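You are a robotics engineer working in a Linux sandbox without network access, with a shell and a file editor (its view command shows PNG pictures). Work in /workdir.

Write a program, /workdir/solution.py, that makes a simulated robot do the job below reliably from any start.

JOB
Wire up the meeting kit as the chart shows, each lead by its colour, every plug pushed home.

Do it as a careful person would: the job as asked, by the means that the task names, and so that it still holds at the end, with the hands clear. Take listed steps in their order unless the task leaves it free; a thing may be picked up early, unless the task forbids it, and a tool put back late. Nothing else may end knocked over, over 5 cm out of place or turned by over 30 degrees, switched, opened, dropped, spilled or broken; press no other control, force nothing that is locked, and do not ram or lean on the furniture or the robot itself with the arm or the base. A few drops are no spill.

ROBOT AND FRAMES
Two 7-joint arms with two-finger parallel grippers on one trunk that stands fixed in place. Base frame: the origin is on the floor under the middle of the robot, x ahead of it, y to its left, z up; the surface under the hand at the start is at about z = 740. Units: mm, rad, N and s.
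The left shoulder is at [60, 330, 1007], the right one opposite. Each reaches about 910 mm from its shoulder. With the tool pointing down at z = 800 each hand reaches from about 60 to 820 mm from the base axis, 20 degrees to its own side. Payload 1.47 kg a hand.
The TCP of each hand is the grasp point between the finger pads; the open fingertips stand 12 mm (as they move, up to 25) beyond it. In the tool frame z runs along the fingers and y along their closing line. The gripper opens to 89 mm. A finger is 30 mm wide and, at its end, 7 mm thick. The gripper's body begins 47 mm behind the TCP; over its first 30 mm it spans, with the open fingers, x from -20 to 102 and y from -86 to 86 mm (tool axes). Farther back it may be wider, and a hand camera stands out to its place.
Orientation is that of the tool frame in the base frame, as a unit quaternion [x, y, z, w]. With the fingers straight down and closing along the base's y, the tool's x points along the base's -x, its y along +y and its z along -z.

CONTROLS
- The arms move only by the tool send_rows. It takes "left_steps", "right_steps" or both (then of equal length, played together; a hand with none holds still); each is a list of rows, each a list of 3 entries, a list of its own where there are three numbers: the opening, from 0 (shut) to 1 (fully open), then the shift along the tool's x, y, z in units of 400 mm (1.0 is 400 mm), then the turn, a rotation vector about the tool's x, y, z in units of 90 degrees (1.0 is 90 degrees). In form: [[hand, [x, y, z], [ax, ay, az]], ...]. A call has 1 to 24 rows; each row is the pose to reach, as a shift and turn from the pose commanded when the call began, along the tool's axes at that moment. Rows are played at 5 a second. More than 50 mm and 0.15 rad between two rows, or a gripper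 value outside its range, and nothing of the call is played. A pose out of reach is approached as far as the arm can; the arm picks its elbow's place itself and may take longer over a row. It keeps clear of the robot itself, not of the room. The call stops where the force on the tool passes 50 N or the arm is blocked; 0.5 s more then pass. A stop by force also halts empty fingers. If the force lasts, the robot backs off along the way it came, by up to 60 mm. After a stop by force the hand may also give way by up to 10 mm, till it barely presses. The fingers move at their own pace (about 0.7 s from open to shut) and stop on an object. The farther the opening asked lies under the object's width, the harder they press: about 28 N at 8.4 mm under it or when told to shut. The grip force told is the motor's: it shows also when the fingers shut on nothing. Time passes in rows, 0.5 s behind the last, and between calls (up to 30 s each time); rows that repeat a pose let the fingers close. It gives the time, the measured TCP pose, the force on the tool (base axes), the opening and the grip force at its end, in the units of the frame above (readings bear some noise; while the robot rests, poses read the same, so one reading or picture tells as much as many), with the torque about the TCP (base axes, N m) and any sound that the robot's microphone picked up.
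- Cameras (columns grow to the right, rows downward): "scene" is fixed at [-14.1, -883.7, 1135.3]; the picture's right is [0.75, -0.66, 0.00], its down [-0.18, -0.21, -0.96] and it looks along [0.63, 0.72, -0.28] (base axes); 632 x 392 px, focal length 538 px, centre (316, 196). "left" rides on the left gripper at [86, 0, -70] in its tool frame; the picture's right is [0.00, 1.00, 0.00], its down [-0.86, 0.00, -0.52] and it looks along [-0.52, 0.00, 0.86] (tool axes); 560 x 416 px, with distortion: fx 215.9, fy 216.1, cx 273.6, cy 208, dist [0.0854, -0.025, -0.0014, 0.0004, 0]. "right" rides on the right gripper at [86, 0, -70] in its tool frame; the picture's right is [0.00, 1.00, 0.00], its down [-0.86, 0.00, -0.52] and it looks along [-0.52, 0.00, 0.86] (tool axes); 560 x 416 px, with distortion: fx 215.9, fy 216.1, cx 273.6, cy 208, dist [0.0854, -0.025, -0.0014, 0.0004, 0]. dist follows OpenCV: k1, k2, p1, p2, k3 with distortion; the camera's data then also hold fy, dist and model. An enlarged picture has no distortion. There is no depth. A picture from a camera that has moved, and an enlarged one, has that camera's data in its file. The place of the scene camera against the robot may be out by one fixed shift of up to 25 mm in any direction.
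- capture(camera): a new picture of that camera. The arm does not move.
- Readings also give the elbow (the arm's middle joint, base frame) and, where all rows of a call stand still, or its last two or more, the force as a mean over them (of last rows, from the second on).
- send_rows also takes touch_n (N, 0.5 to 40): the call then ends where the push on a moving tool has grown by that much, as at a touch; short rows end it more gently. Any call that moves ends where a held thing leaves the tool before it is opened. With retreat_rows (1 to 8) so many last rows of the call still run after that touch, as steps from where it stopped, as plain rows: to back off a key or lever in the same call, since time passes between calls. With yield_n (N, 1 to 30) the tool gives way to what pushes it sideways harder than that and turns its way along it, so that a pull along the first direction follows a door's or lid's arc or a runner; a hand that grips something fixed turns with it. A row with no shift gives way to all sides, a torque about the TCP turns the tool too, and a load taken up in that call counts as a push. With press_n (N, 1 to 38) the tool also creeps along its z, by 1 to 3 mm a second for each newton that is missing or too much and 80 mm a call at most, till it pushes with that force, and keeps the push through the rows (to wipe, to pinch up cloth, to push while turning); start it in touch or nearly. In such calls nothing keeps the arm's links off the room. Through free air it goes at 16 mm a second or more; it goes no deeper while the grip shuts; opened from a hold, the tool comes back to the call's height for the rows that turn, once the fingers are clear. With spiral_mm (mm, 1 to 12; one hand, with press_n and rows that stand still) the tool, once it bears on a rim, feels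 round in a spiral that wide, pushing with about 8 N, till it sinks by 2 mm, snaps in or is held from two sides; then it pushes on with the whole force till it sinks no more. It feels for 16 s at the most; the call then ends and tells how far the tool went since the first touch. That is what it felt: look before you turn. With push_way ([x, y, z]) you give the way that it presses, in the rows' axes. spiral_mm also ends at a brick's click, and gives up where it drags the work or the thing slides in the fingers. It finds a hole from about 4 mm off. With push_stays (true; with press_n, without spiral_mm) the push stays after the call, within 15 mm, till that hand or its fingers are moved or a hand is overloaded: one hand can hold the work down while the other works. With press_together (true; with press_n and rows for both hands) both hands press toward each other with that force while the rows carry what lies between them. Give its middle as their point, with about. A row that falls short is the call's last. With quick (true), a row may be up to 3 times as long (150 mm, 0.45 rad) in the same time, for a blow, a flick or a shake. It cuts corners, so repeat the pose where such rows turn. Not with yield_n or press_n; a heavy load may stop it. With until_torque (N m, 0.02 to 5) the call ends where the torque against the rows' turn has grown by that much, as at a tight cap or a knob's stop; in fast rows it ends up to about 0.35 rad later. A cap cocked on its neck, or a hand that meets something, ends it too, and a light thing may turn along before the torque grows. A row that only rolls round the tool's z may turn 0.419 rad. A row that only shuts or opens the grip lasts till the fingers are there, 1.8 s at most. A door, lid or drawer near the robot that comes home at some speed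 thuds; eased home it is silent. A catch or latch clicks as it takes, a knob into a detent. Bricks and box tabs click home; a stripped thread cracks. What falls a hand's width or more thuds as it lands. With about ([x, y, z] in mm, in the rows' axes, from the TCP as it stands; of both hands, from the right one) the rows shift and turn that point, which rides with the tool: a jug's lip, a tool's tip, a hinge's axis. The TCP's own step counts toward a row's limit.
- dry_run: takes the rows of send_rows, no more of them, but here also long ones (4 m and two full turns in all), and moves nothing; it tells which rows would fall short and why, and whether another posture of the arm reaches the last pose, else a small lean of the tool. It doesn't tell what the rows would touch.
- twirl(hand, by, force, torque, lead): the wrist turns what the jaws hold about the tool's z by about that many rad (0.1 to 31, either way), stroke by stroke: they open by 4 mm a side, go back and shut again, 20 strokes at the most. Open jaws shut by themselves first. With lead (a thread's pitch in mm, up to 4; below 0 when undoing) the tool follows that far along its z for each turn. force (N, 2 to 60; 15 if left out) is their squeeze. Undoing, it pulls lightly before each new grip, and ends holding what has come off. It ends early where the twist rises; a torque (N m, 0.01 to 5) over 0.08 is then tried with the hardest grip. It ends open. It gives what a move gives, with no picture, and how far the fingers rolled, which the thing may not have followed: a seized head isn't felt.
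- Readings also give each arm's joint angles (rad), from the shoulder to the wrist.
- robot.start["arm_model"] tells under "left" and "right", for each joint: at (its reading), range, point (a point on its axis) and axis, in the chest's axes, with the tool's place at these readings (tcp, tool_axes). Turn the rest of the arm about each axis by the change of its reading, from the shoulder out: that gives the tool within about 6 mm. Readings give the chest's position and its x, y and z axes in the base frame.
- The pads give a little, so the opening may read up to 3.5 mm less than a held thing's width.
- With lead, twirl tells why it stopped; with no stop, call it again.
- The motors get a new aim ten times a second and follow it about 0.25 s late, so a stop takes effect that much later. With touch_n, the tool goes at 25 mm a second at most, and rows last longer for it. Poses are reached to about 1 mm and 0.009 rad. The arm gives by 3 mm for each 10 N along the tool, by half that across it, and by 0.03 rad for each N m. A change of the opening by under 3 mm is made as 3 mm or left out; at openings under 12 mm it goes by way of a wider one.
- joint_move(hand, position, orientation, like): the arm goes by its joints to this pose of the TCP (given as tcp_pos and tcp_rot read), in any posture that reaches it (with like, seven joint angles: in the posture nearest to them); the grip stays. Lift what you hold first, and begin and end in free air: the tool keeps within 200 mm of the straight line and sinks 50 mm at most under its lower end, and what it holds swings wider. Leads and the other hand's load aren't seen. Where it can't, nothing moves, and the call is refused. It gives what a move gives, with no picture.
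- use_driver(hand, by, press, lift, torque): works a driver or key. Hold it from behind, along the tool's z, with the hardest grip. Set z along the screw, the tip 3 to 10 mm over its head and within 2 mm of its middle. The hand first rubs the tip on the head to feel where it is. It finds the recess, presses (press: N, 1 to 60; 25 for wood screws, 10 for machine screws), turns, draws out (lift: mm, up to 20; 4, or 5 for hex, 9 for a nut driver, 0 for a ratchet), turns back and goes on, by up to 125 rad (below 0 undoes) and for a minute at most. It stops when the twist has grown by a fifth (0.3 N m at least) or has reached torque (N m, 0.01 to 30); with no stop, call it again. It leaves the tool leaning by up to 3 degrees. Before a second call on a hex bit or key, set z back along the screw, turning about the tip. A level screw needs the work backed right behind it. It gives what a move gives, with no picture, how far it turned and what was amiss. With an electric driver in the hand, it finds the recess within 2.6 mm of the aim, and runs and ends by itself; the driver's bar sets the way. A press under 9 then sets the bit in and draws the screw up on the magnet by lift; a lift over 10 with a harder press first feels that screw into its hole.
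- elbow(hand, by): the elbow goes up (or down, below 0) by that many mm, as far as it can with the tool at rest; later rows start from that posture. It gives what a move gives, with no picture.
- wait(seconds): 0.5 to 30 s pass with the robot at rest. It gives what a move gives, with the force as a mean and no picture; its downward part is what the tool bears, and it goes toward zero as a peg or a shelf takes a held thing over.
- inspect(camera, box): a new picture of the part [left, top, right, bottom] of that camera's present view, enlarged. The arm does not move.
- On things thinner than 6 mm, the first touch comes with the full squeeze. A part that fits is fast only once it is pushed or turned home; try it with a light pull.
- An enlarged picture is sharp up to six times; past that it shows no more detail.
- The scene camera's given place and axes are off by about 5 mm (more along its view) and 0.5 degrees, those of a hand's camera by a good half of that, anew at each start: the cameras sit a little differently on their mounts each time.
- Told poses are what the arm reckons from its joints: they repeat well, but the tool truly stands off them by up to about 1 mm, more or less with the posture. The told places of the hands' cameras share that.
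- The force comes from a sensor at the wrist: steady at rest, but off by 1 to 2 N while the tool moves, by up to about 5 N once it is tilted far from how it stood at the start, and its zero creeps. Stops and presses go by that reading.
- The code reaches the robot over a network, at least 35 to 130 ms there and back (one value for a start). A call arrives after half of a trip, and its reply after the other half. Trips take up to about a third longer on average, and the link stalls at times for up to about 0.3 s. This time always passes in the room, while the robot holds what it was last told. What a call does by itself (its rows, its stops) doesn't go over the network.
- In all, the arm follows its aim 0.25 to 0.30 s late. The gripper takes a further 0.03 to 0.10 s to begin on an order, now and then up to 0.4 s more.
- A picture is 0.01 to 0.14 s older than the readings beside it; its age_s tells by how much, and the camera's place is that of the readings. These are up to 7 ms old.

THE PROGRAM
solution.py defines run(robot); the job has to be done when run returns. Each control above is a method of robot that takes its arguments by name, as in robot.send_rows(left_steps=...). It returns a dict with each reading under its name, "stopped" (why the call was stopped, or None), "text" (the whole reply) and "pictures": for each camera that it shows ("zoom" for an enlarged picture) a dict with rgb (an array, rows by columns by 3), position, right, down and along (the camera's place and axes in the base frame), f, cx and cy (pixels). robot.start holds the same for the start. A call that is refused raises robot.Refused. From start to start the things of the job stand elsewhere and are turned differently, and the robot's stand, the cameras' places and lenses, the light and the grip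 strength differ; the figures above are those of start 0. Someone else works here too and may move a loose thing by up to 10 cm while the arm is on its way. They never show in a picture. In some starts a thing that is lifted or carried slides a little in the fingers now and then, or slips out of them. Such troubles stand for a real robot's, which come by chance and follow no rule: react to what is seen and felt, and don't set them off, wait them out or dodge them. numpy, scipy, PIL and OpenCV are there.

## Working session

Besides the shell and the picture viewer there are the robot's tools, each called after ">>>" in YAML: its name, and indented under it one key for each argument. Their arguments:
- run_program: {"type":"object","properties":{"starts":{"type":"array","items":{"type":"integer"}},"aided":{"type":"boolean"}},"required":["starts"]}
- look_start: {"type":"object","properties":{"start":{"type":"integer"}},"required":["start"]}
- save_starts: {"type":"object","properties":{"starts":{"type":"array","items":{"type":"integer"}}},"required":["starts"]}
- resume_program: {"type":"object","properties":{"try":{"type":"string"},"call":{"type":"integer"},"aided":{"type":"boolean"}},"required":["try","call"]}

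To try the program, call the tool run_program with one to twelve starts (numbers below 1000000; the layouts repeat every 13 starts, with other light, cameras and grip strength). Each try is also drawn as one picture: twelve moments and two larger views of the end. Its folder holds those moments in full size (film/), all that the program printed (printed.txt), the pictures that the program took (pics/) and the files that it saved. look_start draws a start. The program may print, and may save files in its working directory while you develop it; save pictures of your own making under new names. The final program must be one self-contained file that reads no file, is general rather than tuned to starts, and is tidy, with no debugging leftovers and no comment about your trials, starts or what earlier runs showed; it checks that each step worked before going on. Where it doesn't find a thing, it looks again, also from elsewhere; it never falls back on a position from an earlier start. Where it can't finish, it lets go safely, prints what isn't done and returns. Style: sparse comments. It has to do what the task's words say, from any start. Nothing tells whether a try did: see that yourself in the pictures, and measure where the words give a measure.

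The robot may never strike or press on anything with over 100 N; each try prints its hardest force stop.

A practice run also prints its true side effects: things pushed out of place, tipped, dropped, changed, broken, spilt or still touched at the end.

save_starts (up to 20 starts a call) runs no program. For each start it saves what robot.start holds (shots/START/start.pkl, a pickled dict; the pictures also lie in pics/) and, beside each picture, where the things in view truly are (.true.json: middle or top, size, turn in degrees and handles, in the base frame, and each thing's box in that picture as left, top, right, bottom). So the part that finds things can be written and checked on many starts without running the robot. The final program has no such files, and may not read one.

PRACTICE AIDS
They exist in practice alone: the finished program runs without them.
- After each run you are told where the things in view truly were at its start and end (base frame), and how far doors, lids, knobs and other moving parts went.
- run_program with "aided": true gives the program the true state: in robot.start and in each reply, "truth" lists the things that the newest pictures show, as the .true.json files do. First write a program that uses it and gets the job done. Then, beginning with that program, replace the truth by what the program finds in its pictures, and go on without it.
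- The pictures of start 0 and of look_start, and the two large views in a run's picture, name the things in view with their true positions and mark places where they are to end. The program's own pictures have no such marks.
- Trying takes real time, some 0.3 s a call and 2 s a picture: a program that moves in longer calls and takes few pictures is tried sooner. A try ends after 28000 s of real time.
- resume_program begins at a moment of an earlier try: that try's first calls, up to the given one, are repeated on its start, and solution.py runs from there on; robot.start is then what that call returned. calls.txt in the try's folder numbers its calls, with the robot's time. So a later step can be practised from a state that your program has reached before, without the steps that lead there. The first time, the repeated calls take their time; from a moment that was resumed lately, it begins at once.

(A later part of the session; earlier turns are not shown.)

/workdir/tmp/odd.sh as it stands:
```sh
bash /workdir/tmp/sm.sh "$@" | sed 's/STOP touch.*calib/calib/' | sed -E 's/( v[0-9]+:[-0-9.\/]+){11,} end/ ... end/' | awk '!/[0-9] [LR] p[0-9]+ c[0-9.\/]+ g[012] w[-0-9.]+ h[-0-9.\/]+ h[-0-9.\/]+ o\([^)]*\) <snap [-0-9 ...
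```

View /workdir/runs/022_start218/film.png

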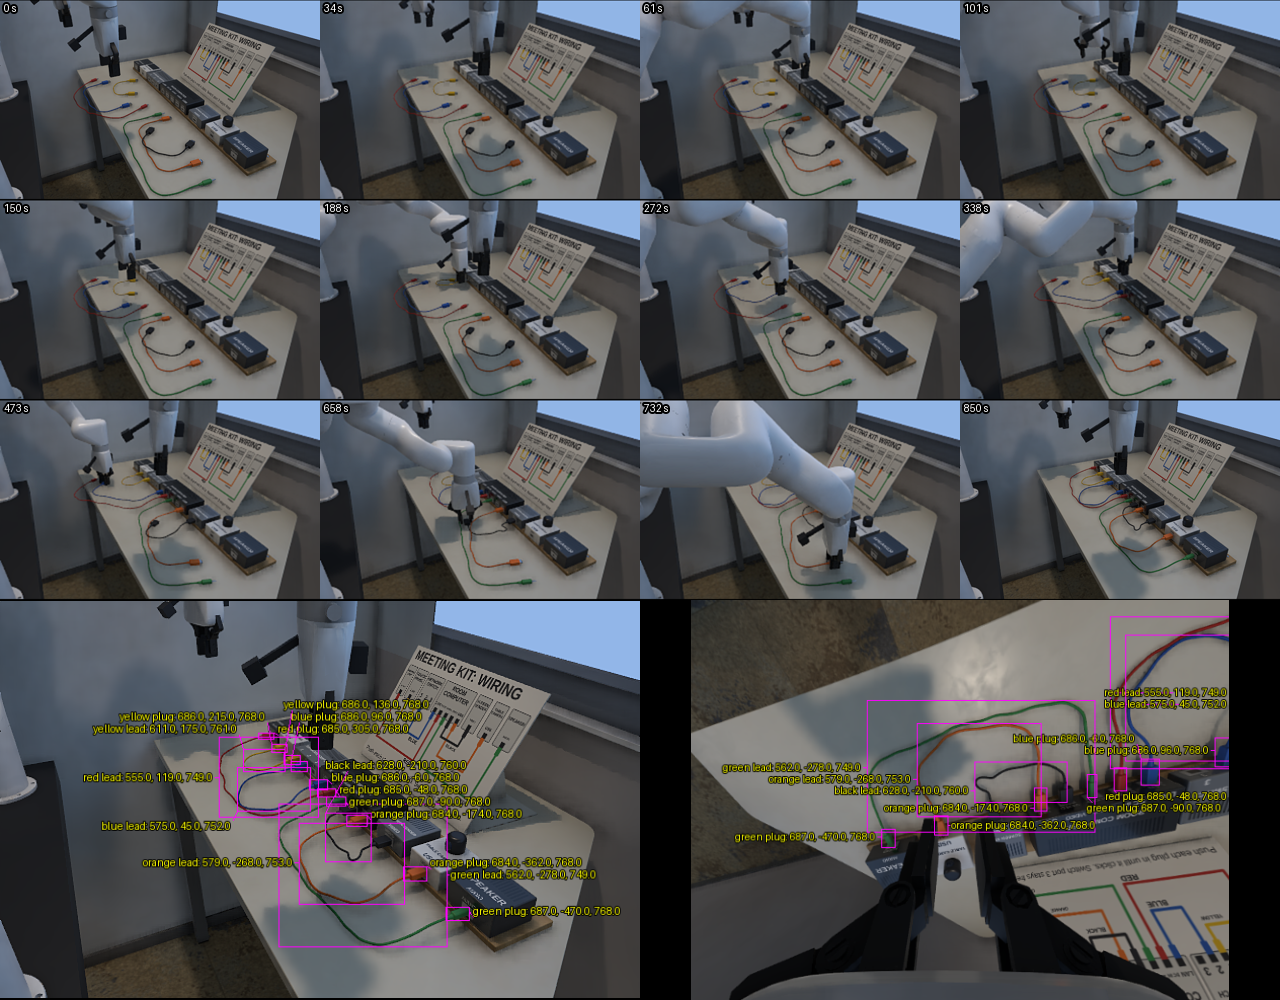

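```bash
cd /workdir && cmp solution.py tmp/solution_022.py && echo same && ls runs | grep '^022' && for r in runs/022_start*; do echo $r $(ls $r/pics/*_zoom.png | tail -12 | xargs -n1 basename | tr '\n' ' '); done
```

```text
same
022_start208
022_start209
022_start210
022_start211
022_start212
022_start213
022_start214
022_start215
022_start216
022_start217
022_start218
022_start219
runs/022_start208 473_zoom.png 474_zoom.png 475_zoom.png 479_zoom.png 484_zoom.png 485_zoom.png 486_zoom.png 487_zoom.png 488_zoom.png 492_zoom.png 493_zoom.png 498_zoom.png
runs/022_start209 451_zoom.png 452_zoom.png 456_zoom.png 457_zoom.png 463_zoom.png 464_zoom.png 465_zoom.png 466_zoom.png 467_zoom.png 471_zoom.png 472_zoom.png 476_zoom.png
runs/022_start210 490_zoom.png 492_zoom.png 493_zoom.png 497_zoom.png 498_zoom.png 499_zoom.png 504_zoom.png 505_zoom.png 506_zoom.png 507_zoom.png 511_zoom.png 512_zoom.png
runs/022_start211 495_zoom.png 496_zoom.png 497_zoom.png 501_zoom.png 502_zoom.png 503_zoom.png 508_zoom.png 509_zoom.png 514_zoom.png 515_zoom.png 519_zoom.png 520_zoom.png
runs/022_start212 474_zoom.png 475_zoom.png 476_zoom.png 480_zoom.png 481_zoom.png 482_zoom.png 487_zoom.png 488_zoom.png 489_zoom.png 490_zoom.png 494_zoom.png 495_zoom.png
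runs/022_start213 472_zoom.png 473_zoom.png 477_zoom.png 478_zoom.png 484_zoom.png 485_zoom.png 486_zoom.png 487_zoom.png 488_zoom.png 492_zoom.png 493_zoom.png 497_zoom.png
runs/022_start214 489_zoom.png 490_zoom.png 494_zoom.png 495_zoom.png 501_zoom.png 502_zoom.png 503_zoom.png 504_zoom.png 505_zoom.png 509_zoom.png 510_zoom.png 514_zoom.png
runs/022_start215 468_zoom.png 469_zoom.png 470_zoom.png 474_zoom.png 479_zoom.png 480_zoom.png 481_zoom.png 482_zoom.png 483_zoom.png 488_zoom.png 489_zoom.png 493_zoom.png
runs/022_start216 483_zoom.png 484_zoom.png 488_zoom.png 489_zoom.png 494_zoom.png 495_zoom.png 496_zoom.png 497_zoom.png 498_zoom.png 502_zoom.png 503_zoom.png 508_zoom.png
runs/022_start217 480_zoom.png 481_zoom.png 485_zoom.png 486_zoom.png 487_zoom.png 491_zoom.png 492_zoom.png 493_zoom.png 499_zoom.png 500_zoom.png 504_zoom.png 505_zoom.png
runs/022_start218 543_zoom.png 544_zoom.png 545_zoom.png 549_zoom.png 554_zoom.png 555_zoom.png 556_zoom.png 557_zoom.png 558_zoom.png 562_zoom.png 563_zoom.png 567_zoom.png
runs/022_start219 556_zoom.png 557_zoom.png 561_zoom.png 562_zoom.png 567_zoom.png 568_zoom.png 569_zoom.png 570_zoom.png 571_zoom.png 576_zoom.png 577_zoom.png 581_zoom.png
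```

```bash
cd /workdir && cmp solution.py tmp/solution_022.py && echo same && cat > tmp/sheet_final.py <<'E'
import glob, os
from PIL import Image, ImageDraw
runs = sorted(glob.glob('runs/022_start*'))
W, H = 150, 130
for part in range(2):
    rs = runs[part*6:part*6+6]
    S = Image.new('RGB', (12*W, len(rs)*H), 'white')
    d = ImageDraw.Draw(S)
    for i, r in enumerate(rs):
        zs = sorted(glob.glob(r+'/pics/*_zoom.png'), key=lambda p: int(os.path.basename(p).split('_')[0]))[-12:]
        for j, z in enumerate(zs):
            im = Image.open(z).convert('RGB').resize((W-2, H-2))
            S.paste(im, (j*W, i*H))
            d.text((j*W+2, i*H+2), r[-3:]+' '+os.path.basename(z)[:3], fill='red')
    S.save(f'tmp/final_sheet{part}.png')
print(Image.open(zs[0]).size)
E
python3 tmp/sheet_final.py
```

```text
same
(560, 414)
```

View /workdir/tmp/final_sheet0.png

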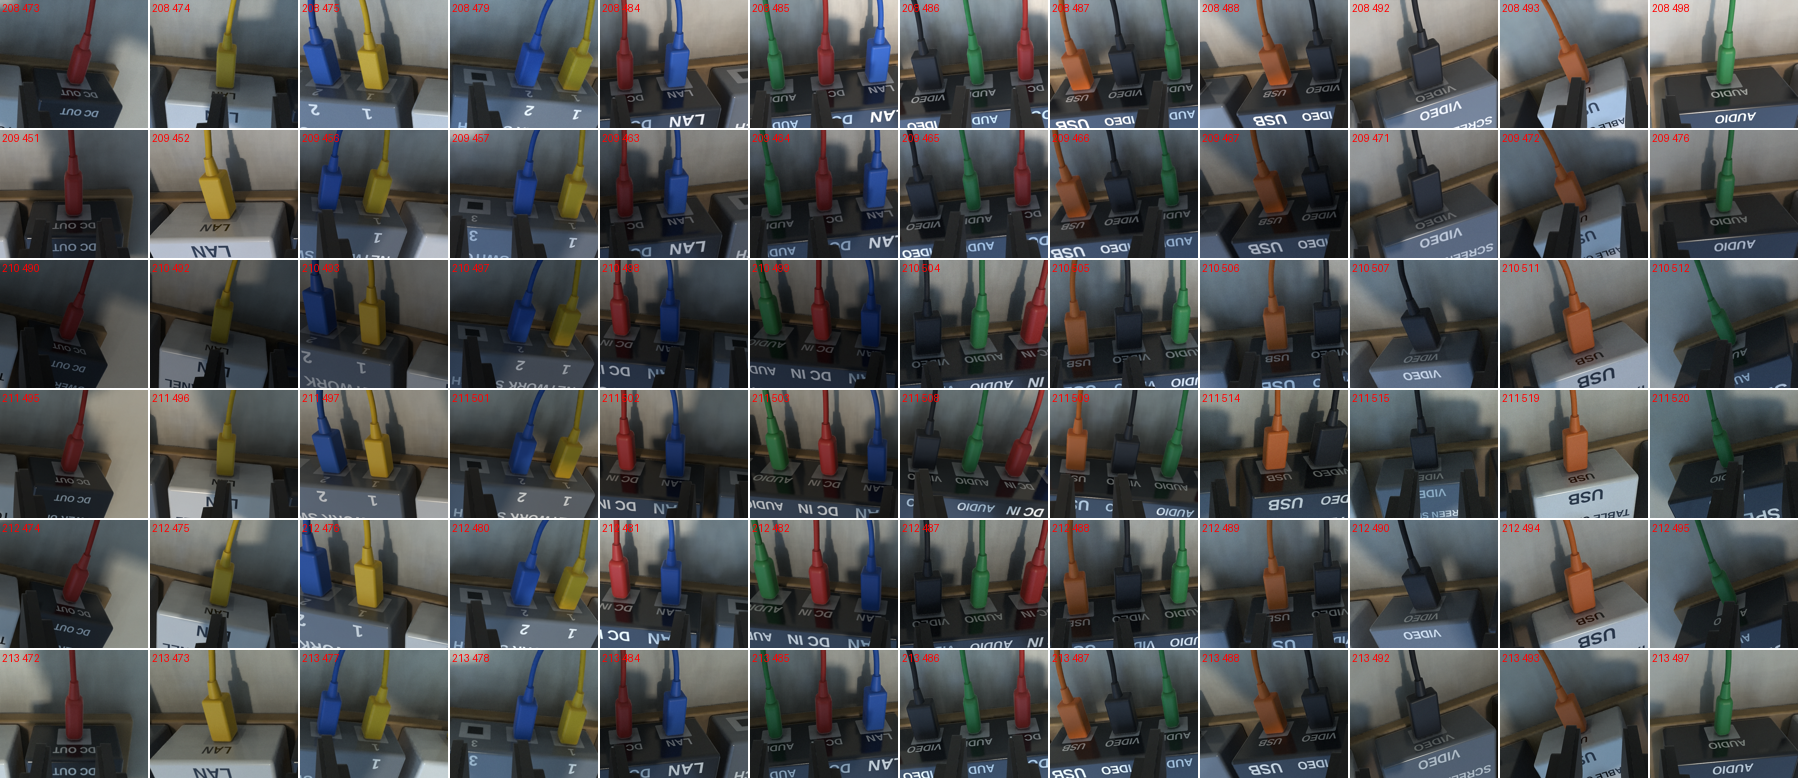

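View /workdir/tmp/final_sheet1.png

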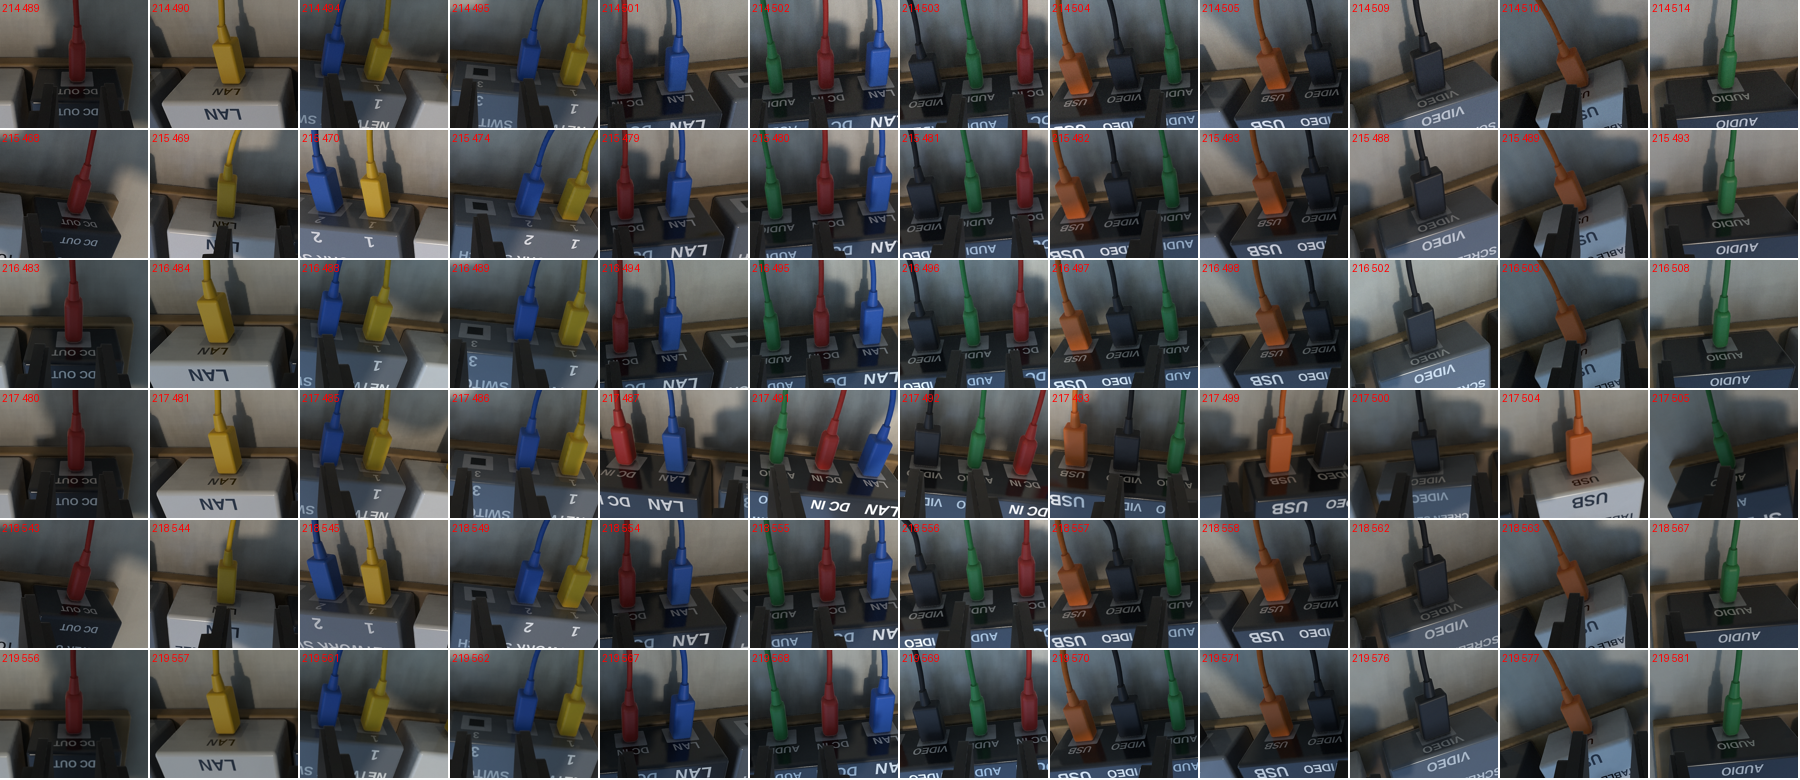

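```bash
cd /workdir && cat > tmp/sheet_black.py <<'E'
import glob, os, numpy as np
from PIL import Image, ImageDraw
runs = sorted(glob.glob('runs/022_start*'))
W, H = 280, 280
S = Image.new('RGB', (6*W, 4*H), 'white')
d = ImageDraw.Draw(S)
for i, r in enumerate(runs):
    zs = sorted(glob.glob(r+'/pics/*_zoom.png'), key=lambda p: int(os.path.basename(p).split('_')[0]))[-12:]
    for j, k in enumerate((7, 9)):
        im = Image.open(zs[k]).convert('RGB').crop((150, 100, 410, 360))
        a = (np.asarray(im)/255.0)**0.55
        im = Image.fromarray((a*255).astype('uint8')).resize((W-2, H-2))
        n = 2*i+j
        S.paste(im, ((n % 6)*W, (n//6)*H))
        d.text(((n % 6)*W+2, (n//6)*H+2), r[-3:]+' '+os.path.basename(zs[k])[:3], fill='red')
S.save('tmp/black_sheet.png')
E
python3 tmp/sheet_black.py; for r in runs/022_start*; do echo "== $r"; cat $r/printed.txt | head -8; done
```

```text
== runs/022_start208
All plugs are home.
== runs/022_start209
All plugs are home.
== runs/022_start210
All plugs are home.
== runs/022_start211
All plugs are home.
== runs/022_start212
All plugs are home.
== runs/022_start213
All plugs are home.
== runs/022_start214
All plugs are home.
== runs/022_start215
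All plugs are home.
== runs/022_start216
All plugs are home.
== runs/022_start217
All plugs are home.
== runs/022_start218
All plugs are home.
== runs/022_start219
All plugs are home.
```

View /workdir/tmp/black_sheet.png

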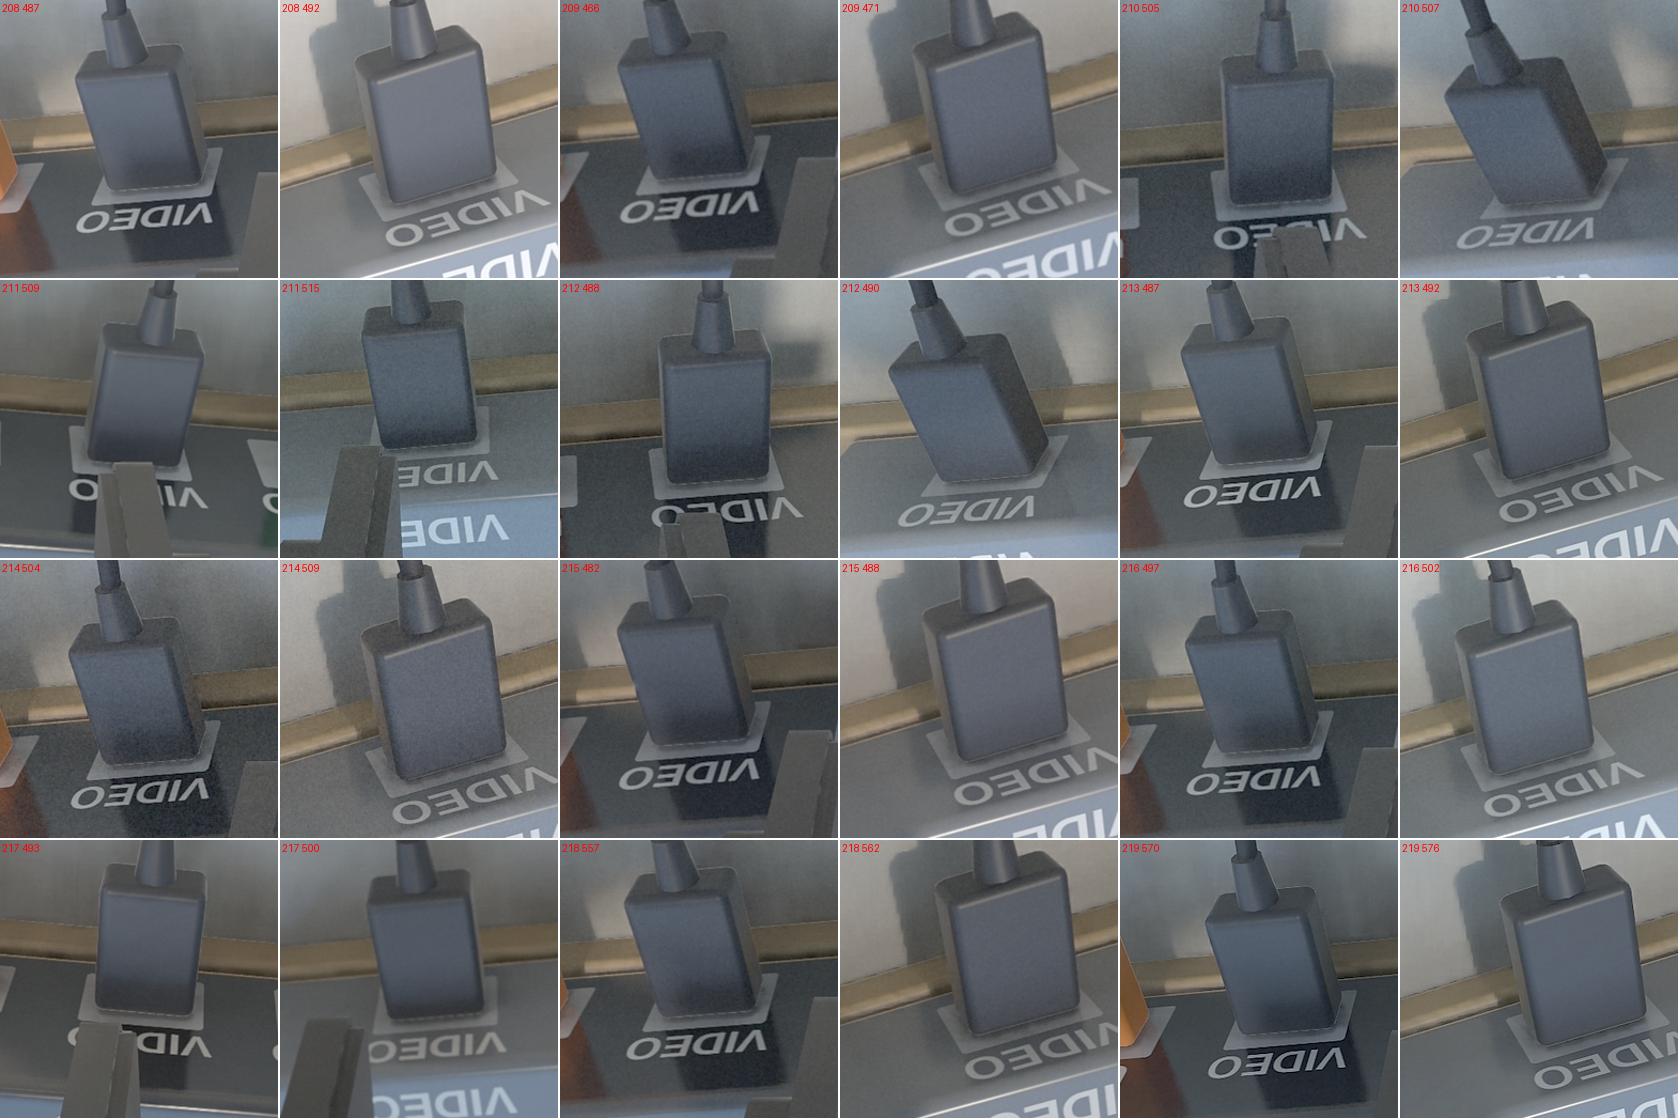

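```bash
cd /workdir && sed -n 1,70p solution.py; echo ...; grep -n '^def \|^class \|    def ' solution.py | tr '\n' ';' | cut -c1-6000; echo; grep -n '#' solution.py; grep -n 'open(\|pickle\|truth\|imwrite\|\.save(' solution.py
```

```text
"""Wires up the meeting kit: reads the chart, then takes each plug and pushes it home."""
from collections import Counter, defaultdict, namedtuple
from functools import lru_cache

import cv2
import numpy as np
from scipy import ndimage, sparse
from scipy.optimize import least_squares
from scipy.sparse.csgraph import dijkstra
from scipy.spatial.transform import Rotation

HANDS = ("left", "right")
UP = np.array([0.0, 0.0, 1.0])
TABLE_GUESS = 740.0
FULL_OPENING = 89.0
ELBOW_ROOM = {"left": 40.0, "right": 190.0}

# The kit's front in mm: along the board from its first socket, and up from the table.
SOCKET_U = np.array([0, 89, 168.5, 208.5, 248.5, 310, 352, 394, 436, 478, 562, 665, 773.0])
SOCKET_KIND = "dc lan lan lan lan lan dc audio video usb video usb audio".split()
SOCKET_HEIGHT = 28.0
PLATE = (26.0, 18.0)
DEVICES = [(-33, 33, 0.3), (44, 134, 1.0), (145, 271, 0.55), (285, 503, 0.3),
           (522, 602, 0.55), (625, 705, 1.0), (725, 821, 0.3)]
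BOARD_SPAN = (-47.0, 837.0)
KIT_HEIGHT = 70.0

Kind = namedtuple("Kind", "width height corner nose hole round")
KINDS = {
    "lan": Kind(15.0, 14.0, 1.9, 13.0, (12.9, 9.2), False),
    "usb": Kind(17.0, 12.0, 1.8, 9.0, (13.2, 5.7), False),
    "video": Kind(21.0, 12.0, 1.8, 9.0, (15.2, 5.7), False),
    "dc": Kind(13.0, 13.0, 4.0, 10.0, (6.7, 6.7), True),
    "audio": Kind(12.0, 12.0, 4.0, 14.0, (4.7, 4.7), True),
}
BODY_LENGTH = 30.0
BOOT_LENGTH = 10.0
BOOT_RADII = (4.15, 3.0)
LINK = 10.0
CORD_STIFFNESS = 1.4e6
EDGE_NOISE = 0.4
PLUG_SCORE = 0.45
# Each colour's hue, how far that may be off (degrees), and its saturation.
HUES = {"red": (356, 14, 0.57), "orange": (21, 11, 0.6), "yellow": (48, 15, 0.66),
        "green": (135, 40, 0.42), "blue": (222, 35, 0.64)}

# Where the TCP is behind the body's front, the room beside the plug, the fingertips' height.
# A firm grasp will do for pushing the plug in; the others only shift it to a better place.
Grasp = namedtuple("Grasp", "back gap rise firm cost")
GRASPS = [Grasp(19.5, 7.0, 1.7, True, 0.0), Grasp(19.5, 3.5, 1.7, True, 0.3), Grasp(24.0, 3.5, 1.7, True, 0.6),
          Grasp(17.0, 4.0, 6.5, False, 1.3), Grasp(34.0, 4.0, 1.7, False, 1.1), Grasp(5.0, 4.0, 1.7, False, 1.4),
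          Grasp(48.0, 3.5, 1.0, False, 1.7), Grasp(-7.0, 3.5, 1.7, False, 2.0)]
CORD_GRASP = Grasp(60.0, 6.0, 0.8, False, 2.8)
SLIDE_COST = 2.6
DRAW_LENGTH = 62.0
FINGER_LENGTH = 25.0
TRAVEL_HEIGHT = 160.0
HOVER_HEIGHT = 105.0
CARRY_HEIGHT = 70.0
STANDOFF = 14.0
MOST_PUSH = 42.0
MOST_SETBACKS = 14
MOST_ROUNDS = 100
AIM_HIGH = 0.7


class Stuck(Exception):
    """The job can't go on."""


...
67:class Stuck(Exception):;71:class Snagged(Exception):;75:def turn(yaw=0.0, pitch=0.0, roll=0.0):;80:def tool_axes(yaw=0.0, lean=0.0):;85:def wrap(angle):;89:def finger_reach(opening):;94:def corners(xs, ys, zs):;98:def ramp(value, zero, one):;102:def crest(before, top, after):;107:class Pose(namedtuple("Pose", "at axes")):;110:    def place(self, local):;113:    def moved(self, step):;116:    def seen_from(self, frame):;119:    def carried_by(self, frame):;123:    def yaw(self):;127:    def pitch(self):;131:class View:;134:    def __init__(self, picture, mount=None, tool=None, opening=None):;147:    def project(self, points):;159:    def ground(self, height):;168:    def scale(self, point):;172:    def clear(self):;183:    def without(self, solids, margin=0):;193:    def sample(self, points, image=None):;201:class Board:;204:    def __init__(self, origin, yaw, offsets=SOCKET_U):;210:    def point(self, u, out, height):;214:    def socket(self, index):;217:    def place(self, point):;222:    def room(self, point):;228:def board_front(u, height):;242:def find_board(views, table):;280:def find_socket(view, board, index, reach, hole_only=False):;286:    def grid(extra):;290:    def slopes(image):;324:def calibrate(views, board):;342:        def unpack(x):;346:        def misses(x):;360:def ring(x, radius):;365:def middle(pose):;370:def plug_parts(kind):;381:def plug_outline(view, pose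, parts):;408:def hue_and_colourfulness(rgb):;413:def colour_maps(rgb, span):;430:def outline_map(view, rgb, colour):;440:def find_edges(image, where, normals, reach):;453:def fit_plug(view, image, kind, guess, slack):;481:def best_fit(view, rgb, colour, kind, guess, slack, shifts, asides=()):;489:def grasp_width(kind, grasp):;495:def table_white(view, board):;504:class Sight:;507:    def __init__(self, view, white, board, hidden=()):;521:    def grid(self, height):;525:    def plugs(self, colour, kind):;550:    def obstacles(self, pose, kind):;559:    def crowding(self, pose, kind, colour):;564:        def share(image, xs, ys, height):;579:    def covered(self, pose, kind, colour):;586:    def tail(self, pose, colour):;591:    def cord_at(self, guess, colour):;599:    def way_out(self, pose, kind):;606:        def cost(shift):;615:    def free_spot(self, near, own=None):;631:def trace(sights, board, colour, ends, seated):;668:def dragged(lead, goal, pinned):;692:class Stage:;695:    def __init__(self, lead, loose, sockets, swept=None):;707:    def gaps(self, end, points):;713:    def awkward(self, end):;718:    def hindered(self, end, other):;725:    def jostled(self, other):;730:def first_moves(stages):;736:    def outlook(state):;748:class Chain:;751:    def __init__(self, start, name):;762:    def forward(self, joints):;774:    def settle(self, joints, goal, rounds=3):;781:    def follow(self, joints, goal):;789:    def postures(self, goal):;806:    def strain(self, joints):;815:    def plan(self, poses, present):;833:def between(start, goal, step, swing):;842:def shifted(pose, shift):;846:def tool_for(held, pose):;852:class Hand:;855:    def __init__(self, robot, name):;865:    def note(self, reply):;866:        def read(key):;875:    def at_height(self, pose, height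):;878:    def over(self, plug, back, height, flip=False):;882:    def move(self, *goals, opening=None, step=40.0, hold=0, **options):;903:    def set_fingers(self, opening):;906:    def trim(self, goal):;915:    def feel_round(self, way, force):;922:    def above(self, pose):;926:    def plan(self, way):;929:    def travel(self, goal, posture):;941:    def go(self, *choices):;949:    def rise(self, height):;955:    def carry(self, goal):;963:    def unload(self):;966:    def let_go(self):;977:    def look(self, point=None, zoom=1.0):;993:def line_ends(mask):;1007:def read_chart(view, board):;1024:    def layout(first, last, bend):;1049:class Job:;1050:    def __init__(self, robot):;1058:    def colours(self):;1061:    def sockets(self, colour=None):;1064:    def open_sockets(self, colour=None):;1067:    def kind(self, colour):;1070:    def seat(self, index, out=0.0):;1073:    def hand_for(self, index):;1076:    def abreast(self, hand, aside):;1080:    def station(self, hand, aside, out, height, yaw=0.0, lean=0.0):;1087:    def make_way(self, hand):;1093:    def park(self, hand):;1102:    def locate_board(self):;1117:    def touch_table(self, hand, spot):;1131:    def feel_table(self, hand):;1148:    def measure(self):;1171:    def study_chart(self):;1184:    def sight(self, hand, point=None, zoom=1.0):;1188:    def survey(self, effort):;1215:    def assign(self, loose):;1217:        def along(plug):;1229:    def course(self, indices, sights):;1234:    def next_socket(self):;1243:    def wire(self):;1272:    def approach(self, pose, goal, may_flip=True):;1292:    def close_look(self, hand, colour, guess, least):;1297:        def fit(start):;1317:    def pick(self, hand, colour, pose, grasp, flip):;1334:    def slide(self, hand, colour, pose, shift, flip):;1347:    def uncover(self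, index):;1356:    def draw_out(self, colour, lead):;1381:    def plug_in(self, plug, index):;1417:    def deliver(self, hand, index, pose, flip, firm):;1432:    def in_hand(self, hand, colour, held, shifts=(0,)):;1440:    def insert(self, hand, colour, held, index):;1473:    def push(self, hand, rest, first_step, inside=False):;1492:    def set_down(self, hand, colour, held, index):;1498:    def check(self, hand, index):;1521:    def take_out(self, index, pose):;1530:    def verify(self):;1536:    def finish(self):;1549:def run(robot):;

18:# The kit's front in mm: along the board from its first socket, and up from the table.
43:# Each colour's hue, how far that may be off (degrees), and its saturation.
47:# Where the TCP is behind the body's front, the room beside the plug, the fingertips' height.
48:# A firm grasp will do for pushing the plug in; the others only shift it to a better place.
1023:    # The chart draws the sockets at their true spacing; bend allows for its being seen aslant.
```

```bash
cd /workdir && ls runs/022_start218; sed -n '1,4p;200,206p' runs/022_start218/calls.txt | cut -c1-260; echo; for r in runs/022_start*; do echo "$r calls=$(wc -l < $r/calls.txt) $(grep -ciE 'thud|slip|left the|leaves|blocked|fell|drop' $r/calls.txt)"; done; echo; cat runs/022_start*/calls.txt | sed -E 's/[-0-9.]+/N/g' | cut -c1-140 | sort | uniq -c | sort -rn | head -30
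```

```text
calls.txt
film
film.png
pics
printed.txt
solution.py
1 5.0 s joint_move
2 5.1 s capture
3 7.7 s joint_move
4 9.0 s joint_move
200 328.7 s send_rows
201 329.9 s send_rows
202 331.1 s send_rows
203 332.3 s send_rows
204 333.3 s send_rows
205 336.3 s send_rows
206 336.3 s inspect

runs/022_start208 calls=451 0
runs/022_start209 calls=430 0
runs/022_start210 calls=462 0
runs/022_start211 calls=471 0
runs/022_start212 calls=447 0
runs/022_start213 calls=449 0
runs/022_start214 calls=467 0
runs/022_start215 calls=445 0
runs/022_start216 calls=460 0
runs/022_start217 calls=457 0
runs/022_start218 calls=517 0
runs/022_start219 calls=528 0

   3643 N N s send_rows
    743 N N s inspect
    688 N N s joint_move
    510 N N s capture
```

```bash
cd /workdir && sed -n '1243,1271p;1317,1333p;1381,1561p' solution.py
```

```text
    def wire(self):
        effort = 0
        for _ in range(MOST_ROUNDS):
            if not self.open_sockets() or any(hand.popped for hand in self.hands):
                self.verify()
            if not self.open_sockets():
                return
            hopeful = [index for index in self.open_sockets() if self.setbacks[index] < MOST_SETBACKS]
            if not hopeful:
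                break
            loose, sights = self.survey(effort)
            self.plugs = self.assign(loose)
            hidden = [index for index in hopeful if index not in self.plugs]
            if hidden and not effort:
                effort = 1
                continue
            self.leads = {colour: self.course(self.sockets(colour), sights) for colour in self.colours()}
            if hidden == hopeful:
                index, effort = min(hidden, key=lambda index: self.setbacks[index]), effort % 3 + 1
                home = self.uncover(index)
            else:
                index, effort = self.next_socket(), 0
                home = self.plug_in(self.plugs[index], index)
            if home:
                self.tried, self.blanks = defaultdict(list), []
            else:
                self.setbacks[index] += 1
        raise Stuck("no plug is left that can be taken")

    def pick(self, hand, colour, pose, grasp, flip):
        """Closes the fingers on the plug; False, with the hand raised again, if they hold nothing."""
        kind = self.kind(colour)
        under = pose.at[2] - kind.height / 2 - hand.table
        low = hand.over(pose, grasp.back, under + FINGER_LENGTH + grasp.rise, flip)
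        opening = grasp_width(kind, grasp) + 2 * grasp.gap
        hand.move(shifted(low, 55 * UP), opening=opening, step=15, hold=2)
        if not hand.move(low, step=3, hold=1, touch_n=3.5):
            hand.move(shifted(hand.pose, 0.8 * UP))
        if hand.pose.at[2] - low.at[2] + grasp.rise < 8:
            hand.set_fingers(0)
            if hand.opening > 2:
                return True
            hand.set_fingers(opening)
        hand.rise(HOVER_HEIGHT)
        return False

    def plug_in(self, plug, index):
        """One go at a plug. It ends with the hand empty and raised."""
        colour, kind, pose = plug.colour, self.kind(plug.colour), plug.pose
        for _ in range(4):
            guess = pose
            hand, flip = self.approach(guess, self.seat(index, 10))
            if hand is None:
                return False
            pose, flat, sight = self.close_look(hand, colour, guess, max(0.3, 0.5 - 0.04 * self.setbacks[index]))
            if pose is None:
                self.blanks.append(guess.at)
                return self.setbacks[index] > 0 and self.uncover(index)
            if np.linalg.norm(pose.at - guess.at) < 20 and abs(wrap(pose.yaw - guess.yaw)) < 0.2:
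                break
        else:
            pose, flat = guess, False

        covered = sight.covered(pose, kind, colour)
        costs = {grasp: grasp.cost + 6 * np.sqrt(share) + 3 * covered
                 for grasp, share in zip(GRASPS, sight.crowding(pose, kind, colour))}
        costs["draw"] = CORD_GRASP.cost
        if flat and not covered:
            costs["slide"] = SLIDE_COST
        tried = Counter(way for at, way in self.tried[colour] if np.linalg.norm(at - pose.at) < 20)
        way = min(costs, key=lambda way: costs[way] + 3 * tried[way])
        self.tried[colour].append((pose.at, way))
        if way == "draw":
            lead = self.leads[colour]
            self.draw_out(colour, lead if index == self.sockets(colour)[0] else lead[::-1])
        elif way == "slide":
            self.slide(hand, colour, pose, plug.sight.way_out(pose, kind), flip)
        elif self.pick(hand, colour, pose, way, flip):
            firm = way.firm and flat and not (flip or covered) and abs(hand.opening - kind.width) < 0.65
            return self.deliver(hand, index, pose, flip, firm) and self.check(hand, index)
        return False

    def deliver(self, hand, index, pose, flip, firm):
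        """Plugs in what was taken at this pose, or else lays it down, and lets go."""
        colour, taken = self.wiring[index], hand.aim
        held = Pose(pose.seen_from(hand.pose).at * [1, 0, 1], tool_axes(np.pi * flip).T)
        home = False
        try:
            home = firm and self.insert(hand, colour, held, index)
            if not home and hand.opening > 2:
                self.set_down(hand, colour, held, index)
        except Snagged:
            self.tried[colour] += [(pose.at, grasp) for grasp in GRASPS]
            hand.move(Pose(np.r_[taken.at[:2], hand.aim.at[2]], taken.axes), taken, step=5, touch_n=5)
        hand.let_go()
        return home

    def in_hand(self, hand, colour, held, shifts=(0,)):
        """A picture of the plug in the fingers, its pose there, and how well that matches."""
        guess = held.carried_by(hand.pose)
        view = hand.look(guess.place([-5, 0, 0]), 3.5)
        pose, found = best_fit(view, view.rgb / hand.white, colour, self.kind(colour), guess,
                               (3, 1.5, 0.1, 0.01, 0.005, 0.01), shifts, (-2, 2))
        return view, pose.seen_from(hand.pose), found

    def insert(self, hand, colour, held, index):
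        """Carries the plug to its socket and pushes it home; else leaves it in the hand, clear of the socket."""
        kind, inward, socket = self.kind(colour), self.board.inward, self.board.socket(index)
        _, first, first_found = self.in_hand(hand, colour, held, (0, -5, -10, 5))
        if -first.at[0] < 16.0:
            return False
        before = self.seat(index, kind.nose + STANDOFF)
        before = tool_for(held, shifted(before, UP * (hand.table - self.board.table + AIM_HIGH)))
        if not hand.carry(before):
            return False
        view, second, found = self.in_hand(hand, colour, first)
        if abs(second.at[0] - first.at[0]) > 1.8 or found < 0.45 * first_found:
            return False
        hole, match = find_socket(view, self.board, index, 4.0, hole_only=True)
        offset = (hole if match > 0.6 else socket) - second.carried_by(hand.pose).at
        shift = (offset @ self.board.along) * self.board.along + (offset @ inward - kind.nose - 5) * inward
        near = Pose(np.r_[(hand.pose.at + shift)[:2], before.at[2]], before.axes)
        hand.move(near, step=4, hold=2)
        hand.trim(near)
        rest, width = hand.force, hand.opening
        home = self.push(hand, rest, 7.0)
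        if not home and abs(hand.opening - width) < 1.5:
            hand.unload()
            hand.move(near, step=4, hold=1)
            hand.feel_round(inward, 20)
            home = "snap" in hand.heard
            if (hand.pose.at - near.at) @ inward > 7 or home:
                home = self.push(hand, rest, 2.5, inside=True)
        if not home:
            hand.unload()
            hand.move(shifted(hand.aim, inward * ((before.at - hand.aim.at) @ inward)), step=4)
        return home

    def push(self, hand, rest, first_step, inside=False):
        """Pushes by small steps, giving way sideways, until the plug clicks or the force is too much."""
        inward, width = self.board.inward, hand.opening
        clicked, touch, step = inside and "snap" in hand.heard, None, first_step * inward
        for _ in range(30):
            hand.move(shifted(hand.aim, step), step=3, hold=2)
            if clicked:
                return True
            force, depth = hand.force - rest, hand.pose.at @ inward
            push = -force @ inward
            clicked = "snap" in hand.heard
            if touch is None and push > 3:
                touch = depth
            inside = inside or (touch is not None and depth - touch > 1.5)
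            if push > (MOST_PUSH if inside else 20) or hand.stopped or abs(hand.opening - width) > 1.5:
                return clicked
            step = (1.5 if clicked else 2.5) * inward + inside * np.clip(0.15 * (force + push * inward), -1, 1)
        return False

    def set_down(self, hand, colour, held, index):
        """Lays the plug on bare table near its socket, pointing at the board."""
        near = (self.seat(index, 90).at + hand.pose.at) / 2
        spot = self.sights[hand.name].free_spot(near, colour)
        hand.carry(tool_for(held, hand.at_height(spot, self.kind(colour).height / 2 + 0.5)))

    def check(self, hand, index):
        """Looks whether a socket's plug is home, and notes that; one that sticks in it part way is taken out."""
        seat, colour, ajar = self.seat(index), self.wiring[index], []
        for offset in (None, -70, 40, 0):
            if offset is not None:
                self.station(hand, hand.chain.side * (seat.at[1] + offset), 30, 120, 0.1)
            elif hand.name in self.parked or abs(hand.pose.at[1] - seat.at[1]) > 100:
                continue
            view = hand.look(middle(seat), 4.0)
            pose, found = best_fit(view, view.rgb / hand.white, colour, self.kind(colour), seat,
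                                   (3, 2, 0.3, 0.01, 0.01, 0.02), (0, -5, -10))
            deep, aside, _ = pose.seen_from(seat).at
            if found > 0.33 and abs(aside) < 4:
                if abs(deep - 1) < 3.4:
                    self.seated.add(index)
                    return True
                if deep < 0:
                    ajar.append((found, -deep))
        self.seated.discard(index)
        if ajar:
            self.take_out(index, shifted(self.seat(index, max(ajar)[1]), UP * (hand.table - self.board.table)))
        return False

    def take_out(self, index, pose):
        """Pulls a plug that sticks in its socket without being home, and lays it down."""
        colour = self.wiring[index]
        hand, _ = self.approach(pose, self.seat(index, 90), may_flip=False)
        if hand and self.pick(hand, colour, pose, GRASPS[1], False):
            way = -(self.kind(colour).nose + STANDOFF) * self.board.inward
            hand.move(shifted(hand.aim, way), step=2)
            self.deliver(hand, index, shifted(pose, way), False, False)

    def verify(self):
        for hand in self.hands:
            hand.popped = False
        for index in sorted(self.seated):
            self.check(self.hand_for(index), index)

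    def finish(self):
        """Leaves both hands empty and clear of the kit."""
        for hand in self.hands:
            try:
                if hand.grip == 0 and hand.opening > 2:
                    hand.move(hand.at_height(hand.aim, FINGER_LENGTH + 2), step=5, touch_n=4)
                    hand.let_go()
                if self.board is not None:
                    self.park(hand)
            except (Stuck, hand.robot.Refused) as trouble:
                print("Not parked:", trouble)


def run(robot):
    job = Job(robot)
    try:
        job.locate_board()
        job.measure()
        job.study_chart()
        job.wire()
    except (Stuck, robot.Refused) as trouble:
        print("Stopped:", trouble)
    job.finish()
    missing = ["%s at socket %d" % (job.wiring[index], index + 1) for index in job.open_sockets()]
    print("All plugs are home." if job.wiring and not missing else "Not done: " + (", ".join(missing) or "all leads"))
```

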